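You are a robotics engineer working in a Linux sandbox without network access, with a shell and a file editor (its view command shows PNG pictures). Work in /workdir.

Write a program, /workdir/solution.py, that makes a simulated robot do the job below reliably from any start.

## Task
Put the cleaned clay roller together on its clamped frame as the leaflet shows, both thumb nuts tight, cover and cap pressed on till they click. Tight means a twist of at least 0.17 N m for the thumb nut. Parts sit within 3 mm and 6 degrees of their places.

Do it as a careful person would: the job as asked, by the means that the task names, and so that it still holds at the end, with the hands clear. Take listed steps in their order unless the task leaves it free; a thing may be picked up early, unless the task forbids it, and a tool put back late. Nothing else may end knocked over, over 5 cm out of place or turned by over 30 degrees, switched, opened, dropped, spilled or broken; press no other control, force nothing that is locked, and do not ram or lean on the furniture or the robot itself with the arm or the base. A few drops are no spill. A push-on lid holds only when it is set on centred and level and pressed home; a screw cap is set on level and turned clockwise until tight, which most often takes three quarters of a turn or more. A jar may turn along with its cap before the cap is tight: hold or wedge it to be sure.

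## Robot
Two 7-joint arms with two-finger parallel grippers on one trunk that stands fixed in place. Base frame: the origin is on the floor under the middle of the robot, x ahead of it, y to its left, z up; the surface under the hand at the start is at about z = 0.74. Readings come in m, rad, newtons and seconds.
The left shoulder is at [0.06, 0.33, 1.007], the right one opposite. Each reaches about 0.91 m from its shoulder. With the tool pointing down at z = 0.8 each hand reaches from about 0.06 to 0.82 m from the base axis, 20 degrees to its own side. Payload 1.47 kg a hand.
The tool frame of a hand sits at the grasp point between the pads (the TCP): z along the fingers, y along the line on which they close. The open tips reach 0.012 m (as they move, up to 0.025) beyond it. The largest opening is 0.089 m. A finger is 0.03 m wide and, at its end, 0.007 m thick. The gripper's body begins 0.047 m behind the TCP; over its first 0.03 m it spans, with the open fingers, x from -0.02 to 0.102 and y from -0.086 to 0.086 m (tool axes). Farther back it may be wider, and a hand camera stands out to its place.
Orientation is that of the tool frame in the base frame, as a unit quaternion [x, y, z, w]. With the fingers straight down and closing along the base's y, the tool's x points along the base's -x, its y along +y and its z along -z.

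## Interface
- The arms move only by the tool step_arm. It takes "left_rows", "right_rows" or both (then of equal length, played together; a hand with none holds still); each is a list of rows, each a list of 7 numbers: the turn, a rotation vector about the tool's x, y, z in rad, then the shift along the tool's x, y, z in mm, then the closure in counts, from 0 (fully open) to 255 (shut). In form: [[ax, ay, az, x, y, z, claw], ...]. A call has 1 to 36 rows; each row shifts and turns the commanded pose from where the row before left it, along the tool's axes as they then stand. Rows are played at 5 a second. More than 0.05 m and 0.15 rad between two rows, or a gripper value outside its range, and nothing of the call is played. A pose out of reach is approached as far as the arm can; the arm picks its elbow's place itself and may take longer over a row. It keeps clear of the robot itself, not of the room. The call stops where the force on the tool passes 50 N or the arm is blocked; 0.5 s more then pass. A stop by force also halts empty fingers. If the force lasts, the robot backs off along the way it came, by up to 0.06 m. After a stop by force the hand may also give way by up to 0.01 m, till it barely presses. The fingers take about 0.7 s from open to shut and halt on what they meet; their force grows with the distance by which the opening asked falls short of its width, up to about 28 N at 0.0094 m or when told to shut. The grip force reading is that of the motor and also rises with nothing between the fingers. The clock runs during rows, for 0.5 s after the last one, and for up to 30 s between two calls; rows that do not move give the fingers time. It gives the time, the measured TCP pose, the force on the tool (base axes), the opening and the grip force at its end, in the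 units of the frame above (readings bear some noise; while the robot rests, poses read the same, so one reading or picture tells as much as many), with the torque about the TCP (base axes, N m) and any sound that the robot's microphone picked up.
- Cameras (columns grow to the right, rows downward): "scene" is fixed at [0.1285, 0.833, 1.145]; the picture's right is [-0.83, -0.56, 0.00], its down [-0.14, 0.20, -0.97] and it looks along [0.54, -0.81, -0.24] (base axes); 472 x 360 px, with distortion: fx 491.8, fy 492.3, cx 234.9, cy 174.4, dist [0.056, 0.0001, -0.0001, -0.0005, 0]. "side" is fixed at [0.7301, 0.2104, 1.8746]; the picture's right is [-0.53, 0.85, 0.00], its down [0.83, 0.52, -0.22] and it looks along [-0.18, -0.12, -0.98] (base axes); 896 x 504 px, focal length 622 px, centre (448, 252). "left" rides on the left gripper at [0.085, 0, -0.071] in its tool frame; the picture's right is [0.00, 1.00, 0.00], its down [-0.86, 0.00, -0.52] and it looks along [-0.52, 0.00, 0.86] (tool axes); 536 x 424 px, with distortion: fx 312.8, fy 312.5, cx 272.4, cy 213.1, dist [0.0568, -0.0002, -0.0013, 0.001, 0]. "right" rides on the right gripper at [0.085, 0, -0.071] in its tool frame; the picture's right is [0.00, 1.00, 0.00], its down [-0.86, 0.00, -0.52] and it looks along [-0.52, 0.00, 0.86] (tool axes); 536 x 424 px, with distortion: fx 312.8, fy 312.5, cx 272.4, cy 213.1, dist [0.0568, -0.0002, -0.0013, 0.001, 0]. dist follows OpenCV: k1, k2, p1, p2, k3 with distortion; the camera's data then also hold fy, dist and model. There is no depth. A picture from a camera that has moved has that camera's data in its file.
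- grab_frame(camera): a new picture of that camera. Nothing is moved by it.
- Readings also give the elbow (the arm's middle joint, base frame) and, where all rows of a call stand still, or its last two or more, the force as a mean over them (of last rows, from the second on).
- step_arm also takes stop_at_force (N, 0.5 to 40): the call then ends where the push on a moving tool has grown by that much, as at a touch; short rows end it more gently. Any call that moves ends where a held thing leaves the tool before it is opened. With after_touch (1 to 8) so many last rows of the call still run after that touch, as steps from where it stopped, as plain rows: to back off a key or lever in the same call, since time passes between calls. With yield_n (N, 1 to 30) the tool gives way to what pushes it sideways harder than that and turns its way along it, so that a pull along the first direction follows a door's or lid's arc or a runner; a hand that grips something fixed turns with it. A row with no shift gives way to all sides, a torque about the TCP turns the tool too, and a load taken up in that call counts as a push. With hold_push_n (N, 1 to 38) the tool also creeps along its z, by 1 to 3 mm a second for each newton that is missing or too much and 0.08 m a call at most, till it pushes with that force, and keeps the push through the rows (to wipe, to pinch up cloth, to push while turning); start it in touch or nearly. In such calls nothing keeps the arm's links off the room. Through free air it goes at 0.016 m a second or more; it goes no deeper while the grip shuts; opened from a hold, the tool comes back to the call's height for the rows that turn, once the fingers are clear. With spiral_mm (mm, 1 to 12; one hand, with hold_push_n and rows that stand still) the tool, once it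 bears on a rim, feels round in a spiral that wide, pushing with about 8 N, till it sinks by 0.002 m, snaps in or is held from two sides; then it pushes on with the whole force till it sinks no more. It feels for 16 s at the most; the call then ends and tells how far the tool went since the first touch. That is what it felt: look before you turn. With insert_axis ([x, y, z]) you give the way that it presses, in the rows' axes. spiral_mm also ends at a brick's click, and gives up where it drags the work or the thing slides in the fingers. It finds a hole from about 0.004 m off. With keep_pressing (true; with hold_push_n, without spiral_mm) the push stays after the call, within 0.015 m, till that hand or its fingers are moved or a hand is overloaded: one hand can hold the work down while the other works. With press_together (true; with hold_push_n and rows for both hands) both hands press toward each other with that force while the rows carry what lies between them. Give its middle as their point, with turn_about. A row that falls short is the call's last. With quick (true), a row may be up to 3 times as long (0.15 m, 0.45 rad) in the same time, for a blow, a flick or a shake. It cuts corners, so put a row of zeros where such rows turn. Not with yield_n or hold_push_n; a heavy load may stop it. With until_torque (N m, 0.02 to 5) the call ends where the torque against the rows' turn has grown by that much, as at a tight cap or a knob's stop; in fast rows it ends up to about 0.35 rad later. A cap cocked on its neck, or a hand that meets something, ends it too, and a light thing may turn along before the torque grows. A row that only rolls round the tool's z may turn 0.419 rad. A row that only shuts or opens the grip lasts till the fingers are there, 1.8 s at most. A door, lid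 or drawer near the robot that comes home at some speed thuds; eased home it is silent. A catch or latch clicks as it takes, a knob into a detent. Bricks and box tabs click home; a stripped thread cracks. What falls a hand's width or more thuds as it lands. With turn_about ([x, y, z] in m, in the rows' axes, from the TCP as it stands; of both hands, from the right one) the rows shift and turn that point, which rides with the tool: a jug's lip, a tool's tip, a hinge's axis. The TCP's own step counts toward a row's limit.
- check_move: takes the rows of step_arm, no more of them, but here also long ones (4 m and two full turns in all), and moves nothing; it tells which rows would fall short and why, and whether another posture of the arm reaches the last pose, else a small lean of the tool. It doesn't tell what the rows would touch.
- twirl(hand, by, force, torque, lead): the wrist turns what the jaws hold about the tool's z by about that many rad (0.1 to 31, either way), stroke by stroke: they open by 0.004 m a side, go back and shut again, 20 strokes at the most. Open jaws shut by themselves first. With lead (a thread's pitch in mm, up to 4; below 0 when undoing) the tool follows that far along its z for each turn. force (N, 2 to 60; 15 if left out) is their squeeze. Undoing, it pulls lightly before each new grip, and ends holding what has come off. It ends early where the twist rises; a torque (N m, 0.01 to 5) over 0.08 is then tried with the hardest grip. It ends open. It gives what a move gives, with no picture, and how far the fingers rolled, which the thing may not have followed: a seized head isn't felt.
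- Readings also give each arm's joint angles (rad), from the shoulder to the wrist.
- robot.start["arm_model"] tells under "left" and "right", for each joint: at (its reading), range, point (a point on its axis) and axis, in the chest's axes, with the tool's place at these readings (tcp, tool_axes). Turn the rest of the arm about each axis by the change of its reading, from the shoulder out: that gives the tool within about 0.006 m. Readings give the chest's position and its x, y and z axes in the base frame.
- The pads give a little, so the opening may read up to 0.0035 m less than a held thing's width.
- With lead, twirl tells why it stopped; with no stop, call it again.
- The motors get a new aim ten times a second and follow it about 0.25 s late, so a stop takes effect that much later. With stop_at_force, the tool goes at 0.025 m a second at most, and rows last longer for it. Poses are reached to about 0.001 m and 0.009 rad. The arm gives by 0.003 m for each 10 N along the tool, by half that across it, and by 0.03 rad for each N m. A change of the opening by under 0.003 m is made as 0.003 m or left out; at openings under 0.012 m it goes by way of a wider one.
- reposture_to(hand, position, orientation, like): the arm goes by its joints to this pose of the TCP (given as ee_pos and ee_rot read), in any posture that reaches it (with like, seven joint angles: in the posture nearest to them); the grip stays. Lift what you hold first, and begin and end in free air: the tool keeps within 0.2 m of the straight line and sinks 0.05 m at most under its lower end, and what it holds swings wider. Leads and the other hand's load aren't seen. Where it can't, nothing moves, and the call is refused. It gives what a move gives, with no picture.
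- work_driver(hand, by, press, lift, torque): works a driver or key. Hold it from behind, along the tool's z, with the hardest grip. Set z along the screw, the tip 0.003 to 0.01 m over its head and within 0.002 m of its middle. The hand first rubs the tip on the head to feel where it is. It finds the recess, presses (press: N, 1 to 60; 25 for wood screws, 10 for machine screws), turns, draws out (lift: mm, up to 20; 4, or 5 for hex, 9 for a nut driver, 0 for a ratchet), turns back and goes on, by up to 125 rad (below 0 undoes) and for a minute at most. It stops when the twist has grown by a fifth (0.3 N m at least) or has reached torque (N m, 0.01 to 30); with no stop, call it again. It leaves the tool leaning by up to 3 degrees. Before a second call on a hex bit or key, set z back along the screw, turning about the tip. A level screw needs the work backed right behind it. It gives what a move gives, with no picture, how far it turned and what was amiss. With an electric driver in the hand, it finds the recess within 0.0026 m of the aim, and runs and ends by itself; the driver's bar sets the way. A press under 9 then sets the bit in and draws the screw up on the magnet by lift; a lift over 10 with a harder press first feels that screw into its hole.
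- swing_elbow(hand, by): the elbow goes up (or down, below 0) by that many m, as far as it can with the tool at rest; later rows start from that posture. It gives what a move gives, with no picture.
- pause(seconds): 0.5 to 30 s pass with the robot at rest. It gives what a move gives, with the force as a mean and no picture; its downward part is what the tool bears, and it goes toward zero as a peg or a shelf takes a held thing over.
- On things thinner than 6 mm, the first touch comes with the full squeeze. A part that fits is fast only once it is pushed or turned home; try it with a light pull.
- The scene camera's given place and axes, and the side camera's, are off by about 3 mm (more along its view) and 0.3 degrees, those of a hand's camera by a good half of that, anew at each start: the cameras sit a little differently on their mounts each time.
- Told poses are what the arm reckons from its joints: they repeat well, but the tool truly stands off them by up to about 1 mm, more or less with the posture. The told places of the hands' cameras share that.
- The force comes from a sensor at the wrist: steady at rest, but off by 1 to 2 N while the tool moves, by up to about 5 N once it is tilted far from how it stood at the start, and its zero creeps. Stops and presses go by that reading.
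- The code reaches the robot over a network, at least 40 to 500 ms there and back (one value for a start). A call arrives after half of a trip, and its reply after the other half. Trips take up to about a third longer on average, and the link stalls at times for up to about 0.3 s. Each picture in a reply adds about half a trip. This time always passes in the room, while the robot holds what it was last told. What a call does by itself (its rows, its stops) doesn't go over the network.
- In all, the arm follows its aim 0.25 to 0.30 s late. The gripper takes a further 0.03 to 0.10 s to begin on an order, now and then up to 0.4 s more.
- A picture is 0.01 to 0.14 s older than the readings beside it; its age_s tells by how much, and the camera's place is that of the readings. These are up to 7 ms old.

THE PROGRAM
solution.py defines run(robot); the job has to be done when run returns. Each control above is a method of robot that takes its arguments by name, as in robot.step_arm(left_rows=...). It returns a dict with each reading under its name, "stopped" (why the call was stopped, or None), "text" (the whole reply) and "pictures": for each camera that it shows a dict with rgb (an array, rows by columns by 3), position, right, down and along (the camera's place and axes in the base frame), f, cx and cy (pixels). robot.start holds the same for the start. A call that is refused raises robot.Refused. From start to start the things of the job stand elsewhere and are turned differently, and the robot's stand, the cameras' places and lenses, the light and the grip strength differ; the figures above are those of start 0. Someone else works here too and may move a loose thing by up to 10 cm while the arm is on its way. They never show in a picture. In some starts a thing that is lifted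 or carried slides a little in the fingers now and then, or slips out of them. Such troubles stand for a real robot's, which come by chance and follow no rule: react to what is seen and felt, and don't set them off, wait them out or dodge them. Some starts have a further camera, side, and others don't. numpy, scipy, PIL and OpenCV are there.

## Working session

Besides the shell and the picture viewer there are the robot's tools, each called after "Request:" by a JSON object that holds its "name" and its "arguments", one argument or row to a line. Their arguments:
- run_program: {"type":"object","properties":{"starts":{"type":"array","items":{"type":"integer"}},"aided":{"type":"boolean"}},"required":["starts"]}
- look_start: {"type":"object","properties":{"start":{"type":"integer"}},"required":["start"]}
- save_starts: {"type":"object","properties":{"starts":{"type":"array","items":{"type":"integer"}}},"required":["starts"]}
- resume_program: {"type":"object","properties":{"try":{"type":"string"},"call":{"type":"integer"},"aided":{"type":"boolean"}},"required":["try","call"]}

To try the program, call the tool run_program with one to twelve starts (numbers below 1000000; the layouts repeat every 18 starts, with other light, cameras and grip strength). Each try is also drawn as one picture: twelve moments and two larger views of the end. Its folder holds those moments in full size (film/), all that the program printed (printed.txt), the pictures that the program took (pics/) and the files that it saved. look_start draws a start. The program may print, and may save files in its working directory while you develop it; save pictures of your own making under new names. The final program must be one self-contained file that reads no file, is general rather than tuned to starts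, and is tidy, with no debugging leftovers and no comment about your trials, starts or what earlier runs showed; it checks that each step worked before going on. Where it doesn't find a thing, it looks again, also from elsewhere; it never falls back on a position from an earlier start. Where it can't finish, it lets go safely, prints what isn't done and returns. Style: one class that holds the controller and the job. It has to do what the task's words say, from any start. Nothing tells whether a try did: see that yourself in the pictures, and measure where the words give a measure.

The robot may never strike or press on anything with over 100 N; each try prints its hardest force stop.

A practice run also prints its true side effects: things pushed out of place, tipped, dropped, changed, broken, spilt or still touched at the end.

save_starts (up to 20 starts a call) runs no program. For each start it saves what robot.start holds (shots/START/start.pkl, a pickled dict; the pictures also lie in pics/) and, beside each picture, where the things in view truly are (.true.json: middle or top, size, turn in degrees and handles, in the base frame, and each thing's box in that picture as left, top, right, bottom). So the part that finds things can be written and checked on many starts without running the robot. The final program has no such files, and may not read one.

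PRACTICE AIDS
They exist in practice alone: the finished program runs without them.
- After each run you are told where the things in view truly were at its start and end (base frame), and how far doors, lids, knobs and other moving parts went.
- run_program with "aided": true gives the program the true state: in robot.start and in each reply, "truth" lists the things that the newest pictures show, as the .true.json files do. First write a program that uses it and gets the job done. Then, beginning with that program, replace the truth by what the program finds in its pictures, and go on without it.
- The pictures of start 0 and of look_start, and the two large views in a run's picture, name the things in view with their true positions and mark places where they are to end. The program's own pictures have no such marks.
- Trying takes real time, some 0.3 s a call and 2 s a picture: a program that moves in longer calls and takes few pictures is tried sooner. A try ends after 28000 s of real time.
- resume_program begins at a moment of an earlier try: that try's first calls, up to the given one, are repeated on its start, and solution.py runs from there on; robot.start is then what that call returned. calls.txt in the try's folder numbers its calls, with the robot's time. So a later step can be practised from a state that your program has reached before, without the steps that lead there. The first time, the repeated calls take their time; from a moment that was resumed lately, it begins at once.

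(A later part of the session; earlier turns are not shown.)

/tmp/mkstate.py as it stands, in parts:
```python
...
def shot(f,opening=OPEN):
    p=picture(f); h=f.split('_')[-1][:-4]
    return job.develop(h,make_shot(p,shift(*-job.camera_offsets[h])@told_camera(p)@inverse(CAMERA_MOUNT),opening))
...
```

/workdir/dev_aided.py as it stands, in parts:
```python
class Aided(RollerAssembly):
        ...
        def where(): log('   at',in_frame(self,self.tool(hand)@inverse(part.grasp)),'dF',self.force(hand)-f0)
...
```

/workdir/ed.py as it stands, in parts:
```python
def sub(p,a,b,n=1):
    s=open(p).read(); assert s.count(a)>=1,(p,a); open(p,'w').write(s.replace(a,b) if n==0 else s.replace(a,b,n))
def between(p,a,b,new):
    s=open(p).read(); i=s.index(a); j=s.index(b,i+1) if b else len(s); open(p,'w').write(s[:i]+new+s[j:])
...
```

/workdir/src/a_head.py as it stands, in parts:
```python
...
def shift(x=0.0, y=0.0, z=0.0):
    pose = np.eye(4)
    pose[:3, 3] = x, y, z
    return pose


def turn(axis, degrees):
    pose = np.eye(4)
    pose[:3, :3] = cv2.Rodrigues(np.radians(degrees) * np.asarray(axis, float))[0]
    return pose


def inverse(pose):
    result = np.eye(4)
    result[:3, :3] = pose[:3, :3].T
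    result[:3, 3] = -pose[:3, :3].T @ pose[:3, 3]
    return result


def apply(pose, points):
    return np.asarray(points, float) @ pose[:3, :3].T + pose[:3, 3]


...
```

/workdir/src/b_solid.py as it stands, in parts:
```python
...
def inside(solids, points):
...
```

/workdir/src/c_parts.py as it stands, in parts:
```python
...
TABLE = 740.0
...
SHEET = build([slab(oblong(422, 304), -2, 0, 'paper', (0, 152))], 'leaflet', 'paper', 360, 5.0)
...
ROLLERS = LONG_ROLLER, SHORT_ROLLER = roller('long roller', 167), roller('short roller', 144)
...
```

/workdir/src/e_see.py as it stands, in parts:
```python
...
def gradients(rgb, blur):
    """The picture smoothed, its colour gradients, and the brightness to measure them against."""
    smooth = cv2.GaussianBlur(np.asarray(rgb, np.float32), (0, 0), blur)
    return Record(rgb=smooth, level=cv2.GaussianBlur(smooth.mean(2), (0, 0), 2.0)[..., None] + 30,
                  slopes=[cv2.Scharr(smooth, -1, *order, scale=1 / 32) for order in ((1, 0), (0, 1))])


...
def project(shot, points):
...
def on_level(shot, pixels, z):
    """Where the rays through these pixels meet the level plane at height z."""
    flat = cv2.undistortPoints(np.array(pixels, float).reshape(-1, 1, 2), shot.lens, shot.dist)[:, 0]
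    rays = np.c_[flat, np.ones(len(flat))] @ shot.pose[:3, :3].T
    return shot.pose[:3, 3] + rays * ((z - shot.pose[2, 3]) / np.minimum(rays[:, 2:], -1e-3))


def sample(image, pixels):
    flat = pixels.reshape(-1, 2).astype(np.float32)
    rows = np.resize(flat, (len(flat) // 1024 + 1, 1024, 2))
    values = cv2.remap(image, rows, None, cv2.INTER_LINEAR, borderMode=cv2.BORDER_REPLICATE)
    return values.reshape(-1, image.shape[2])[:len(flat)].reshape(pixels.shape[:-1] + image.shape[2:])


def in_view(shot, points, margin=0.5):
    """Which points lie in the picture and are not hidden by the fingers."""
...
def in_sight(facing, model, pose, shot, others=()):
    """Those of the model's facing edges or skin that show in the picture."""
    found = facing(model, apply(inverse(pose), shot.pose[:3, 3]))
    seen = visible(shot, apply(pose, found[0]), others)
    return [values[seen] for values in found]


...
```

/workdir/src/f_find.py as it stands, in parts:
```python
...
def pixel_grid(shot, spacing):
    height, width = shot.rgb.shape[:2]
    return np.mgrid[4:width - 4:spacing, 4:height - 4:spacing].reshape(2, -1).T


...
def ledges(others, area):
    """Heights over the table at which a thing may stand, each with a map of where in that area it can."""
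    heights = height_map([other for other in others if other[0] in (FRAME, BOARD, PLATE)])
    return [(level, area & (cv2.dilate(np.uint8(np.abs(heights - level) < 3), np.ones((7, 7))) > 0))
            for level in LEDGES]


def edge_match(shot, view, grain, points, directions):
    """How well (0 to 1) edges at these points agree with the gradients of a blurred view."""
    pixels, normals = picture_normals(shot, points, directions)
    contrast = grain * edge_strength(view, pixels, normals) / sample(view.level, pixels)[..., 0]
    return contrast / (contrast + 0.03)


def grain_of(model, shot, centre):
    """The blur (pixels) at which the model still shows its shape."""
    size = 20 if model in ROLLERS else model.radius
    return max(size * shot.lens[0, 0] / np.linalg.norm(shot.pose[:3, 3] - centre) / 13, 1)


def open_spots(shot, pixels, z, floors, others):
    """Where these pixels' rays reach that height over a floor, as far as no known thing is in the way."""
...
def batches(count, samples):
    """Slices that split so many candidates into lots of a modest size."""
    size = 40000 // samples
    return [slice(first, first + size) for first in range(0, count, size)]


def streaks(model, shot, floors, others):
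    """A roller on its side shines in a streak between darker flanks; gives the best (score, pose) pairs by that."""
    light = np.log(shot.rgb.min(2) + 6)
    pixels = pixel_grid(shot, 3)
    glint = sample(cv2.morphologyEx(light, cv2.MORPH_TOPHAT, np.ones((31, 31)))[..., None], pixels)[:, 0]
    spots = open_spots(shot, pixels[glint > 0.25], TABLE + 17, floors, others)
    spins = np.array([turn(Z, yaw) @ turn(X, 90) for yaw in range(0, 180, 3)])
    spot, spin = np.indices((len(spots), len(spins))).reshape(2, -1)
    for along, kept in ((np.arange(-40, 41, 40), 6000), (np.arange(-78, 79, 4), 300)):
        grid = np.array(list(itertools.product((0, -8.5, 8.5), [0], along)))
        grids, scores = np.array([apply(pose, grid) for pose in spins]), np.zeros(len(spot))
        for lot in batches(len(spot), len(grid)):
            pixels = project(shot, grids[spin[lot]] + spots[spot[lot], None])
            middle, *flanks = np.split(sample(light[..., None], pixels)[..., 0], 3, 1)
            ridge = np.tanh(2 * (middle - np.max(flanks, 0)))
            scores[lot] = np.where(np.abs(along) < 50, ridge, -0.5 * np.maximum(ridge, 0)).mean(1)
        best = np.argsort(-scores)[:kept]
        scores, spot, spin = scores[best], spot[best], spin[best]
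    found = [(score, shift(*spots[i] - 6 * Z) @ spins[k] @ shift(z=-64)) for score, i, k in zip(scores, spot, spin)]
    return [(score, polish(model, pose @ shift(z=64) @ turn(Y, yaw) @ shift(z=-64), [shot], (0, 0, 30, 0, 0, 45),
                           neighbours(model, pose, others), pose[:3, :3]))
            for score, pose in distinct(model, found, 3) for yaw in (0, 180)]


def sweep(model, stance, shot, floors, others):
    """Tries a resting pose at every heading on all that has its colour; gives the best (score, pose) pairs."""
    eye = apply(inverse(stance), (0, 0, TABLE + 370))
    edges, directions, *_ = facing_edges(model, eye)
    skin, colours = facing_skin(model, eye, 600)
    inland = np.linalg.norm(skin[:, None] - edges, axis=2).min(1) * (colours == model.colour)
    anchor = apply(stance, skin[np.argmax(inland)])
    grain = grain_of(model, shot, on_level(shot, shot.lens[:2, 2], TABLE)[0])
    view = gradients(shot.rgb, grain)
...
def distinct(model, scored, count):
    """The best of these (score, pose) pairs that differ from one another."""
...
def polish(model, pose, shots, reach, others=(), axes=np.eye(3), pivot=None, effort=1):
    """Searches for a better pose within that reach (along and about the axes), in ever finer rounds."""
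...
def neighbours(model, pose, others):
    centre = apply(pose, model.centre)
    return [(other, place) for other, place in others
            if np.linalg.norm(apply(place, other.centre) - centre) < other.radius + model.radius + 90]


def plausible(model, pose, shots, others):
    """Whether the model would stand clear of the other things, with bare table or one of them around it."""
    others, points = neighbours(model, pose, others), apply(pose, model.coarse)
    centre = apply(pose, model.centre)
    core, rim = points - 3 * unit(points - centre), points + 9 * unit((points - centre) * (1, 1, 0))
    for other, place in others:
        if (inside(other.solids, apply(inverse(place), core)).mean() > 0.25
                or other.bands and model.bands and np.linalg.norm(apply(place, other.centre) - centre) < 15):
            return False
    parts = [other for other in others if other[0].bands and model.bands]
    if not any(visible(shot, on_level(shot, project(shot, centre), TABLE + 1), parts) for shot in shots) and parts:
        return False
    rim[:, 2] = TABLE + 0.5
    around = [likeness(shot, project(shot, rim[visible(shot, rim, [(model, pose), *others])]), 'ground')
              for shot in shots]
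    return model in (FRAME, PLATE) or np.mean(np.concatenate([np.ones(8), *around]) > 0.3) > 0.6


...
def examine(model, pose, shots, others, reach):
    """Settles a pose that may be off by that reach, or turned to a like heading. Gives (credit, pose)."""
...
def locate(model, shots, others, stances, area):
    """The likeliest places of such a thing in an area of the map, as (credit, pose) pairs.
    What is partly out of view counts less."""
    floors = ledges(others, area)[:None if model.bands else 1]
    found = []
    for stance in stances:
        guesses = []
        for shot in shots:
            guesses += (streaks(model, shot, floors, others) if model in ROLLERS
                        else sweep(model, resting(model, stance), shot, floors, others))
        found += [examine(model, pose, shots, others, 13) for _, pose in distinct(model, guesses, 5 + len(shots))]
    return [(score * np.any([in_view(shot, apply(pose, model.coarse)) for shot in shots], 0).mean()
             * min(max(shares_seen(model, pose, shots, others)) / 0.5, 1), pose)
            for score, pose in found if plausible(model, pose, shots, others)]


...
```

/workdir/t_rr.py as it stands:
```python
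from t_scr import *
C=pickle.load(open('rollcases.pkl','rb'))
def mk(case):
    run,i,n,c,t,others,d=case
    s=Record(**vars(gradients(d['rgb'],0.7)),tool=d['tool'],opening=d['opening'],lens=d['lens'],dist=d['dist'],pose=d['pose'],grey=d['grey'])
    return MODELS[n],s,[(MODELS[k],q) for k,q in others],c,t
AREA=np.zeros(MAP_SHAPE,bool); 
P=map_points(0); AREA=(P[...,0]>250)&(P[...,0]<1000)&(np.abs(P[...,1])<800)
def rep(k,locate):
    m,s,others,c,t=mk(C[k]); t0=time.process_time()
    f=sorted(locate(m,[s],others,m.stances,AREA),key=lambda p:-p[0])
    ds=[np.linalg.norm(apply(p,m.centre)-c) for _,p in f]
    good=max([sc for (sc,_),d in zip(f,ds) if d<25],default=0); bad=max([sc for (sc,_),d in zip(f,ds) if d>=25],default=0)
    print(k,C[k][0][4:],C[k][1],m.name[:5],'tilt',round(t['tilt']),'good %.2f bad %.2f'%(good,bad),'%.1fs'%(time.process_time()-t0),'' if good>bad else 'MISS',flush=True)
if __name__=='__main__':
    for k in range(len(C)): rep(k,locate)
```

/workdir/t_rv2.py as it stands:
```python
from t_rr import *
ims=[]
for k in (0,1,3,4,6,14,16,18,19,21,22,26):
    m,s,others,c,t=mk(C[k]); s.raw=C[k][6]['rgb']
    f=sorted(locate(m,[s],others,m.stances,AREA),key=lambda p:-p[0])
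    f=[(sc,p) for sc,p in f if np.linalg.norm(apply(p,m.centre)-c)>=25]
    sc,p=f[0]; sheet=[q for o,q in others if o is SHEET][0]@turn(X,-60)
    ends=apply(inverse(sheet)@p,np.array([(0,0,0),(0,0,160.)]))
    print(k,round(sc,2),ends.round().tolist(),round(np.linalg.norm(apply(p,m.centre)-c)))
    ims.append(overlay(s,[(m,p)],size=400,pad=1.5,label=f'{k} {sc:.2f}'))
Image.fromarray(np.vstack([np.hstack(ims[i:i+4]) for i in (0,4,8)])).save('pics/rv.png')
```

View /workdir/pics/rv.png

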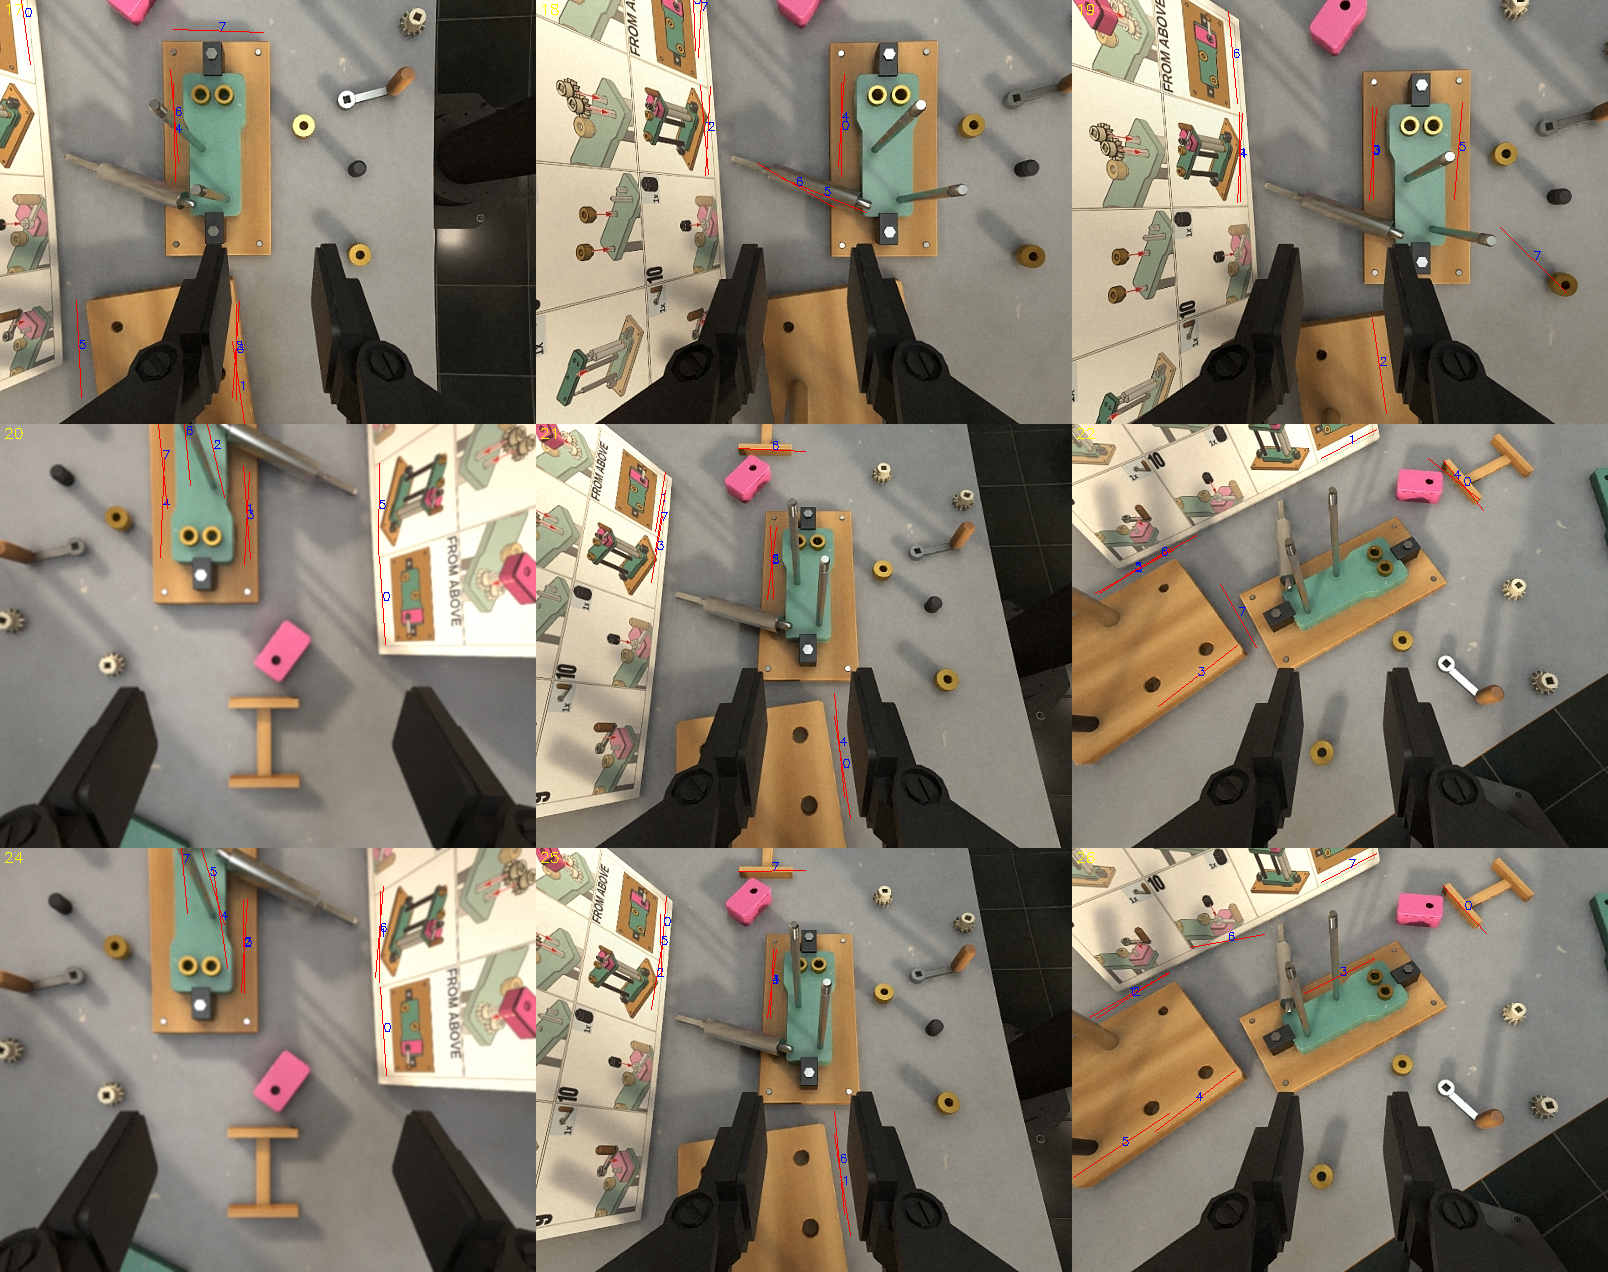

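```bash
cd /workdir && cat > t_fl.py <<'E'
from t_rr import *
import t_rr
def unexplained(shot, others, grain):
    """A blurred view whose gradients are blanked on the leaflet and along the edges of the known things."""
    view, known = gradients(shot.rgb, grain), np.zeros(shot.rgb.shape[:2], np.uint8)
    for model, pose in others:
        points = apply(pose, model.cloud if model is SHEET else in_sight(facing_edges, model, pose, shot)[0])
        columns, rows = project(shot, points[in_view(shot, points)]).astype(int).T
        known[rows, columns] = 1
    for slope in view.slopes:
        slope[cv2.dilate(known, np.ones((9, 9))) > 0] = 0
    return view
def flanks(model, shot, floors, others):
    """A dull roller on its side still shows two straight flanks that end; gives the best (score, pose) pairs."""
    view = unexplained(shot, others, 1.3)
    reach = np.linalg.norm(shot.pose[:3, 3] - on_level(shot, shot.lens[:2, 2], TABLE)[0])
    spots = open_spots(shot, pixel_grid(shot, 4 * shot.lens[0, 0] / reach), TABLE + 15, floors, others)
    spins = np.array([turn(Z, yaw) @ turn(X, 90) for yaw in range(0, 180, 4)])
    spot, spin = np.indices((len(spots), len(spins))).reshape(2, -1)
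    for along, kept in ((np.array([-30, 30]), 20000), (np.arange(-45, 46, 15), 2000), (np.arange(-78, 79, 4), 300)):
        grid = np.array(list(itertools.product((-11, 11), [0], along)))
        grids, scores = np.array([apply(pose, grid) for pose in spins]), np.zeros(len(spot))
        for lot in batches(len(spot), len(grid)):
            match = edge_match(shot, view, 1.3, grids[spin[lot]] + spots[spot[lot], None], spins[spin[lot], None, :3, 2])
            both = np.sqrt(np.prod(np.split(match, 2, 1), 0))
            scores[lot] = np.where(np.abs(along) < 50, both, -0.5 * both).mean(1)
        best = np.argsort(-scores)[:kept]
        scores, spot, spin = scores[best], spot[best], spin[best]
    return distinct(model,[(score, shift(*spots[i]) @ spins[k] @ shift(z=-64)) for score, i, k in zip(scores, spot, spin)],8)
if __name__=='__main__':
  for k in range(len(C)):
    m,s,others,c,t=mk(C[k]); floors=ledges(others,AREA); out=[]
    for name,fn in (('flanks',lambda: flanks(m,s,floors,others)),):
        t0=time.process_time(); f=fn()
        ds=[np.linalg.norm(apply(p,(0,0,64))-c) for _,p in f]
        r=[i for i,d in enumerate(ds) if d<30]
        out.append(f'{name} rank {r[:1]} d {min(ds,default=0):4.0f} sc {f[r[0]][0] if r else 0:.2f}/{f[0][0]:.2f} {time.process_time()-t0:.1f}s')
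    print(k,*out,sep='  ',flush=True)
E
export OMP_NUM_THREADS=1 PYTHONPATH=.:$PYTHONPATH; python3 t_fl.py
```

```text
0  flanks rank [0] d   16 sc 0.48/0.48 1.4s
1  flanks rank [2] d   20 sc 0.25/0.27 1.3s
2  flanks rank [3] d   11 sc 0.32/0.39 1.4s
3  flanks rank [1] d    6 sc 0.39/0.40 1.3s
4  flanks rank [0] d   11 sc 0.38/0.38 0.9s
5  flanks rank [0] d    9 sc 0.35/0.35 1.1s
6  flanks rank [0] d   15 sc 0.34/0.34 1.0s
7  flanks rank [0] d    6 sc 0.40/0.40 0.9s
8  flanks rank [0] d    9 sc 0.36/0.36 0.9s
9  flanks rank [1] d    5 sc 0.34/0.34 1.1s
10  flanks rank [0] d    6 sc 0.39/0.39 1.3s
11  flanks rank [0] d   14 sc 0.34/0.34 1.1s
12  flanks rank [1] d   24 sc 0.34/0.35 1.3s
13  flanks rank [1] d    7 sc 0.36/0.37 1.3s
14  flanks rank [0] d    8 sc 0.37/0.37 1.3s
15  flanks rank [1] d    8 sc 0.40/0.40 1.0s
16  flanks rank [0] d    9 sc 0.39/0.39 1.0s
17  flanks rank [0] d    8 sc 0.30/0.30 1.1s
18  flanks rank [0] d   14 sc 0.31/0.31 0.9s
19  flanks rank [1] d   18 sc 0.32/0.36 0.9s
20  flanks rank [7] d   17 sc 0.26/0.33 1.2s
21  flanks rank [0] d   13 sc 0.34/0.34 1.4s
22  flanks rank [] d  134 sc 0.00/0.31 1.5s
23  flanks rank [0] d   14 sc 0.34/0.34 1.3s
24  flanks rank [0] d   17 sc 0.33/0.33 1.2s
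25  flanks rank [0] d    7 sc 0.35/0.35 1.1s
26  flanks rank [] d  264 sc 0.00/0.31 1.2s
27  flanks rank [0] d   13 sc 0.33/0.33 1.1s
```

```bash
cd /workdir && cat dev_res.py dev_cfg.py; cat dev_base.py | head -120; cat ed.py; grep -n "grab\|^ *[0-9]* " runs/031_start5738/calls.txt | sed -n '1,3p;150,260p' | cut -c1-110
```

```text
class Shim:
    def __init__(s,r,start): s._r=r; s.start=start
    def __getattr__(s,n): return getattr(s._r,n)
def run(robot):
    start,d,things,grasp,yaw=pickle.load(open('/workdir/state5738.pkl','rb'))
    job=Dev(Spy(Shim(robot,start))); vars(job).update(d)
    job.things.append(Record(model=SHEET))
    for t,(p,s) in zip(job.things,things): t.pose,t.state=p,s
    job.readings.update(robot.start); job.robot.st.update(robot.start)
    part=[t for t in job.things if t.model is LONG_ROLLER][0]; step=LEAFLET[2]
    part.grasp=part.first_grasp=grasp; part.width=21.6; part.state='held'; job.loads['left']=part; job.claws['left']=255
    part.seats=[job.frame.pose@step.seat]; _DEPTH[0].append('x')
    try:
        try: job.install(part,step,Record(hand='left',target=job.frame.pose@step.seat@turn(Z,90*round(yaw/90))))
        except Setback as e: print('setback',e); job.free_hands()
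        print(part.state)
        if part.state!='fixed': job.accomplish(step); print(part.state)
        job.withdraw('left')
    except Exception: log(traceback.format_exc()); print(traceback.format_exc()[-600:])
    job.robot.save()
DROPS=0.0; LONG_SHARE=0.0; STOP_MIN=25; LAST_STEP=2
import pickle,time,traceback
np.set_printoptions(precision=2,suppress=True,linewidth=200)
LOG=open('log.txt','w')
def log(*a): print(*a,file=LOG); LOG.flush()
class Spy:
    def __init__(s,robot): s._r=robot; s.out=[]; s.n=0; s.tag=''; s.st=dict(robot.start); s.truth=robot.start.get('truth')
    def __getattr__(s,name):
        f=getattr(s._r,name)
        if name in('start','Refused'): return f
        def g(**k):
            s.n+=1
            try: o=f(**k)
            except s._r.Refused as e: log(f'#{s.n}',name,'REFUSED',e); raise
            if o.get('truth'): s.truth=o['truth']
            if name=='grab_frame':
                c=k['camera']; p=dict(o['pictures'][c]); p.update(hand=c,tag=s.tag,st={a:v for a,v in s.st.items() if a not in('pictures','text','truth','arm_model')},truth=o.get('truth')); s.out.append(p); log(f'#{s.n} snap',len(s.out)-1,c,s.tag)
            elif name=='check_move':
                if 'short' in o['text']: log(f'#{s.n} check',o['text'])
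            else:
                s.st.update(o); hs=[k['hand']] if 'hand' in k else [h for h in HANDS if h+'_rows' in k]
                args={a:(len(b) if a.endswith('rows') else np.round(b,2).tolist() if isinstance(b,(list,float)) else b) for a,b in k.items() if a not in('hand','position','orientation','like')}
                extra=[l for l in o['text'].split('\n') if not l.startswith(('left_','right_','chest','clock','left joints','right joints'))]
                for h in hs: log(f'#{s.n}',name if name!='step_arm' else '',' '.join(f'{a}={b}' for a,b in args.items()),f"t={o['clock']}",np.array(o[h+'_ee_pos'])*1000,'F',o[h+'_ft_force'],'T',o[h+'_wrist_torque'],'w',round(o[h+'_opening']*1000,1),*(['q',np.degrees(o[h+'_joint angles']).round().astype(int).tolist()] if args.get(h+'_rows',99)>12 and len(args)==1 or name!='step_arm' else []),*(['|',*extra] if extra else []))
            return o
        return g
    def save(s): pickle.dump(s.out,open('shots.pkl','wb'))
NAMES={'roller bush':BUSH,'long roller':LONG_ROLLER,'short roller':SHORT_ROLLER,'spacer tube':TUBE,'roller side plate':PLATE,'thumb nut':NUT,'roller gear':GEAR,'gear cover':COVER,'roller hand crank':CRANK,'shaft cap':CAP,'roller parts board':BOARD}
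def true_pose(t):
    m=NAMES[t['name']]; T=shift(*np.array(t['centre'])*1000)@turn(Z,t['yaw'])
    if m is BOARD or not t['tilt']: T[2,3]=t['foot_top_z'][0]*1000; return T@shift(-m.centre[0],0,0)
    return T@shift(*-m.centre)
def in_frame(job,pose):
    T=inverse(job.frame.pose)@pose; return f'{T[:3,3]} yaw {heading(T):.1f} lean {lean(T):.1f}'
def tell_truth(job,model):
    for t in job.robot.truth or []:
        if NAMES.get(t['name']) is model: log('   TRUE',t['name'],in_frame(job,true_pose(t)),'tilt',t['tilt'])
def sub(p,a,b,n=1):
    s=open(p).read(); assert s.count(a)>=1,(p,a); open(p,'w').write(s.replace(a,b) if n==0 else s.replace(a,b,n))
def between(p,a,b,new):
    s=open(p).read(); i=s.index(a); j=s.index(b,i+1) if b else len(s); open(p,'w').write(s[:i]+new+s[j:])
c='src/c_parts.py'; d='src/d_hand.py'; e='src/e_see.py'; f='src/f_find.py'; m='src/m_move.py'; h='src/p_handle.py'; n='src/n_look.py'; o='src/o_plan.py'; q='src/q_job.py'
1:1 0.2 s check_move
2:2 8.2 s step_arm
3:3 11.5 s step_arm
150:150 379.6 s check_move
151:151 381.6 s step_arm
152:152 383.4 s pause
153:153 383.6 s grab_frame
154:154 385.4 s check_move
155:155 387.4 s step_arm
156:156 387.6 s grab_frame
157:157 390.0 s step_arm
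158:158 391.5 s step_arm
159:159 393.1 s step_arm
160:160 394.8 s step_arm
161:161 396.4 s step_arm
162:162 405.4 s step_arm
163:163 407.1 s step_arm
164:164 408.3 s step_arm
165:165 410.9 s step_arm
166:166 411.2 s grab_frame
167:167 412.0 s check_move
168:168 417.5 s step_arm
169:169 417.8 s grab_frame
170:170 418.3 s check_move
171:171 426.3 s step_arm
172:172 426.6 s grab_frame
173:173 427.1 s check_move
174:174 435.1 s step_arm
175:175 441.1 s step_arm
176:176 441.4 s grab_frame
177:177 463.8 s check_move
178:178 469.2 s step_arm
179:179 469.5 s grab_frame
180:180 472.2 s check_move
181:181 476.0 s step_arm
182:182 476.2 s grab_frame
183:183 476.7 s check_move
184:184 483.7 s step_arm
185:185 483.9 s grab_frame
186:186 484.4 s check_move
187:187 492.6 s step_arm
188:188 498.6 s step_arm
189:189 498.9 s grab_frame
190:190 522.8 s step_arm
191:191 523.1 s check_move
192:192 526.4 s step_arm
193:193 526.7 s grab_frame
194:194 529.6 s step_arm
195:195 529.9 s grab_frame
196:196 531.7 s step_arm
197:197 533.3 s step_arm
198:198 534.9 s step_arm
199:199 537.7 s step_arm
200:200 538.9 s step_arm
201:201 539.1 s grab_frame
202:202 542.1 s step_arm
203:203 543.3 s check_move
204:204 548.1 s step_arm
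205:205 549.8 s pause
206:206 551.2 s step_arm
207:207 553.8 s step_arm
208:208 554.1 s check_move
209:209 559.7 s step_arm
210:210 559.9 s grab_frame
211:211 563.2 s check_move
212:212 568.0 s step_arm
213:213 568.2 s grab_frame
214:214 568.7 s check_move
215:215 576.7 s step_arm
216:216 583.5 s step_arm
217:217 583.8 s grab_frame
218:218 584.2 s check_move
219:219 592.3 s step_arm
220:220 595.6 s step_arm
221:221 595.8 s grab_frame
222:222 614.4 s check_move
223:223 617.4 s step_arm
224:224 617.6 s grab_frame
225:225 620.4 s check_move
226:226 623.7 s step_arm
227:227 624.0 s grab_frame
228:228 624.5 s check_move
229:229 631.9 s step_arm
230:230 632.1 s grab_frame
231:231 632.6 s check_move
232:232 640.6 s step_arm
233:233 643.2 s step_arm
234:234 643.5 s grab_frame
235:235 665.2 s check_move
236:236 671.6 s step_arm
237:237 671.9 s grab_frame
238:238 675.1 s check_move
239:239 682.8 s step_arm
240:240 684.9 s reposture_to
241:241 685.2 s check_move
242:242 691.2 s step_arm
243:243 691.5 s grab_frame
244:244 692.0 s check_move
245:245 700.0 s step_arm
246:246 701.4 s step_arm
247:247 701.6 s grab_frame
248:248 702.2 s check_move
249:249 710.2 s step_arm
250:250 717.0 s step_arm
251:251 717.2 s grab_frame
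252:252 738.2 s check_move
253:253 746.2 s step_arm
254:254 748.7 s step_arm
255:255 749.0 s grab_frame
256:256 752.8 s check_move
257:257 754.5 s step_arm
258:258 754.8 s grab_frame
259:259 760.4 s check_move
260:260 768.0 s step_arm
```

```bash
cd /workdir && cat > /tmp/e1.py <<'E'
from ed import *
between(f,'def streaks(','def sweep(','''def bars(model, spots, across, rate):
    """Tries a roller on its side at every heading on these spots; gives the best (score, pose) pairs. rate judges
    points on lines along it, that far across from its middle; what it finds should end where the roller does."""
    spins = np.array([turn(Z, yaw) @ turn(X, 90) for yaw in range(0, 180, 3)])
    spot, spin = np.indices((len(spots), len(spins))).reshape(2, -1)
    for along, kept in ((np.arange(-40, 41, 40), 6000), (np.arange(-78, 79, 4), 300)):
        grid = np.array(list(itertools.product(across, [0], along)))
        grids, scores = np.array([apply(pose, grid) for pose in spins]), np.zeros(len(spot))
        for lot in batches(len(spot), len(grid)):
            ratings = rate(grids[spin[lot]] + spots[spot[lot], None], spins[spin[lot], None, :3, 2])
            scores[lot] = np.where(np.abs(along) < 50, ratings, -0.5 * np.maximum(ratings, 0)).mean(1)
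        best = np.argsort(-scores)[:kept]
        scores, spot, spin = scores[best], spot[best], spin[best]
    return distinct(model, [(score, shift(*spots[i]) @ spins[k] @ shift(z=-64))
                            for score, i, k in zip(scores, spot, spin)], 3)


def unexplained(shot, others, grain):
    """A blurred view whose gradients are blanked on the leaflet and along the edges of the known things."""
    view, known = gradients(shot.rgb, grain), np.zeros(shot.rgb.shape[:2], np.uint8)
    for model, pose in others:
        points = apply(pose, model.cloud if model is SHEET else in_sight(facing_edges, model, pose, shot)[0])
        columns, rows = project(shot, points[in_view(shot, points)]).astype(int).T
        known[rows, columns] = 1
    for slope in view.slopes:
        slope[cv2.dilate(known, np.ones((9, 9))) > 0] = 0
    return view


def lying_rollers(model, shot, floors, others):
    """A roller on its side shines in a streak, or else shows by its flanks; gives the best (score, pose) pairs."""
    light, grain = np.log(shot.rgb.min(2) + 6), grain_of(model, shot, on_level(shot, shot.lens[:2, 2], TABLE)[0])
    view = unexplained(shot, others, grain)

    def streak(points, _):
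        middle, *sides = np.split(sample(light[..., None], project(shot, points))[..., 0], 3, 1)
        return np.tanh(2 * (middle - np.max(sides, 0)))

    def flanks(points, directions):
        return np.sqrt(np.prod(np.split(edge_match(shot, view, grain, points, directions), 2, 1), 0))

    pixels = pixel_grid(shot, 3)
    glint = sample(cv2.morphologyEx(light, cv2.MORPH_TOPHAT, np.ones((31, 31)))[..., None], pixels)[:, 0]
    shiny = bars(model, open_spots(shot, pixels[glint > 0.25], TABLE + 17, floors, others), (0, -8.5, 8.5), streak)
    dull = bars(model, open_spots(shot, pixel_grid(shot, 2.6 * grain), TABLE + 15, floors, others), (-11, 11), flanks)
    return [(score, polish(model, pose @ shift(z=64) @ turn(Y, yaw) @ shift(z=-64), [shot], (0, 0, 30, 0, 0, 45),
                           neighbours(model, pose, others), pose[:3, :3]))
            for score, pose in [(score, shift(z=-6) @ pose) for score, pose in shiny] + dull for yaw in (0, 180)]


''')
sub(f,'(streaks(model, shot, floors, others) if model in ROLLERS','(lying_rollers(model, shot, floors, others) if model in ROLLERS')
sub(f,'''        found += [examine(model, pose, shots, others, 13) for _, pose in distinct(model, guesses, 5 + len(shots))]
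''','''        count = len(shots) + (11 if model in ROLLERS else 5)
        found += [examine(model, pose, shots, others, 13) for _, pose in distinct(model, guesses, count)]
''')
sub(f,'''        if (inside(other.solids, apply(inverse(place), core)).mean() > 0.25
''','''        local = apply(inverse(place), core) * (1, 1, 0.05 if other is SHEET else 1)  # nor just behind the leaflet
        if (inside(other.solids, local).mean() > 0.25
''')
E
export OMP_NUM_THREADS=1 PYTHONPATH=.:$PYTHONPATH; python3 /tmp/e1.py && python3 t_rr.py; sed -n 1,109p src/b_solid.py | grep -n "def inside" -A22
```

```text
0 start301 41 long  tilt 90 good 0.44 bad 0.34 6.3s 
1 start306 29 short tilt 90 good 0.47 bad 0.23 4.5s 
2 start307 28 long  tilt 90 good 0.26 bad 0.17 6.3s 
3 start307 29 long  tilt 90 good 0.29 bad 0.34 6.2s MISS
4 start307 30 long  tilt 90 good 0.52 bad 0.40 3.7s 
5 start308 44 long  tilt 90 good 0.41 bad 0.13 5.2s 
6 start308 45 long  tilt 90 good 0.40 bad 0.25 6.0s 
7 start308 57 short tilt 90 good 0.47 bad 0.00 2.3s 
8 start300 41 long  tilt 90 good 0.39 bad 0.15 4.6s 
9 start300 42 long  tilt 90 good 0.36 bad 0.06 5.3s 
10 start305 27 long  tilt 90 good 0.56 bad 0.38 5.6s 
11 start308 23 long  tilt 90 good 0.38 bad 0.17 5.7s 
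12 start308 24 long  tilt 90 good 0.37 bad 0.26 6.3s 
13 start308 36 short tilt 90 good 0.50 bad 0.28 5.6s 
14 start308 37 short tilt 90 good 0.50 bad 0.09 5.2s 
15 start311 28 short tilt 90 good 0.42 bad 0.13 5.5s 
16 start5738 6 long  tilt 90 good 0.53 bad 0.34 5.2s 
17 start5738 13 long  tilt 102 good 0.29 bad 0.18 6.8s 
18 start5738 17 long  tilt 102 good 0.42 bad 0.42 6.6s MISS
19 start5738 21 long  tilt 102 good 0.33 bad 0.28 6.3s 
20 start5738 26 long  tilt 102 good 0.31 bad 0.25 8.2s 
21 start5738 29 long  tilt 102 good 0.29 bad 0.35 7.9s MISS
22 start5738 31 long  tilt 102 good 0.00 bad 0.30 9.9s MISS
23 start5738 32 long  tilt 102 good 0.33 bad 0.46 8.6s MISS
24 start5738 46 long  tilt 102 good 0.30 bad 0.26 6.7s 
25 start5738 49 long  tilt 102 good 0.47 bad 0.28 10.0s 
26 start5738 51 long  tilt 102 good 0.00 bad 0.32 9.4s MISS
27 start5738 52 long  tilt 102 good 0.46 bad 0.45 8.1s 
49:def inside(solids, points):
50-    flat = points.reshape(-1, 3)
51-    filled = np.zeros(len(flat), bool)
52-    for body in solids:
53-        if body.colour:
54-            filled |= within(body, flat)
55-    for body in solids:
56-        if not body.colour:
57-            filled[filled] = ~within(body, flat[filled])
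58-    return filled.reshape(points.shape[:-1])
59-
60-
61-def edges_of(body, spacing):
62-    """Rows of (point, direction, normal on one side, normal on the other) along all edges."""
63-    rings = np.array([np.c_[body.outline * scale + body.at, np.full(len(body.outline), z)]
64-                      for scale, z in body.profile])
65-    along = np.roll(rings, -1, 1) - rings
66-    rise = np.diff(rings + along / 2, axis=0)
67-    faces = unit(np.cross(along[:-1] + along[1:], rise)) * (1 if body.colour else -1)
68-    caps = np.tile(Z, (1, len(body.outline), 1))
69-    stacked = np.concatenate([-caps, faces, caps])
70-    level = np.stack([rings, along, stacked[:-1], stacked[1:]], -2).reshape(-1, 4, 3)
71-    upright = np.stack([rings[:-1], np.diff(rings, axis=0), np.roll(faces, 1, 1), faces], -2)
```

```bash
cd /workdir && sed -i 's/^for k in (0,1,3,4,6,14,16,18,19,21,22,26):/for k in (0,10,12,13,18,19,21,22,23,25,26,27):/' t_rv2.py; export OMP_NUM_THREADS=1 PYTHONPATH=.:$PYTHONPATH; python3 t_rv2.py | cut -c1-400
```

```text
0 0.34 [[-333.0, -174.0, 11.0], [-193.0, -98.0, 10.0]] 38
10 0.38 [[-78.0, -401.0, 12.0], [-173.0, -272.0, 12.0]] 39
12 0.26 [[-354.0, 36.0, 30.0], [-331.0, -122.0, 37.0]] 27
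13 0.28 [[-188.0, -24.0, 21.0], [-347.0, -4.0, 6.0]] 27
18 0.42 [[5.0, -47.0, 10.0], [-57.0, -195.0, 10.0]] 39
19 0.28 [[28.0, -16.0, 12.0], [-132.0, -16.0, 12.0]] 90
21 0.35 [[191.0, -2.0, 10.0], [301.0, 113.0, 13.0]] 297
22 0.3 [[8.0, -15.0, 10.0], [-152.0, -16.0, 13.0]] 102
23 0.46 [[10.0, -43.0, 16.0], [-42.0, -195.0, 8.0]] 32
25 0.28 [[189.0, -3.0, 11.0], [302.0, 110.0, 9.0]] 296
26 0.32 [[33.0, -14.0, 9.0], [-127.0, -16.0, 13.0]] 89
27 0.45 [[12.0, -48.0, 6.0], [-48.0, -195.0, 24.0]] 35
```

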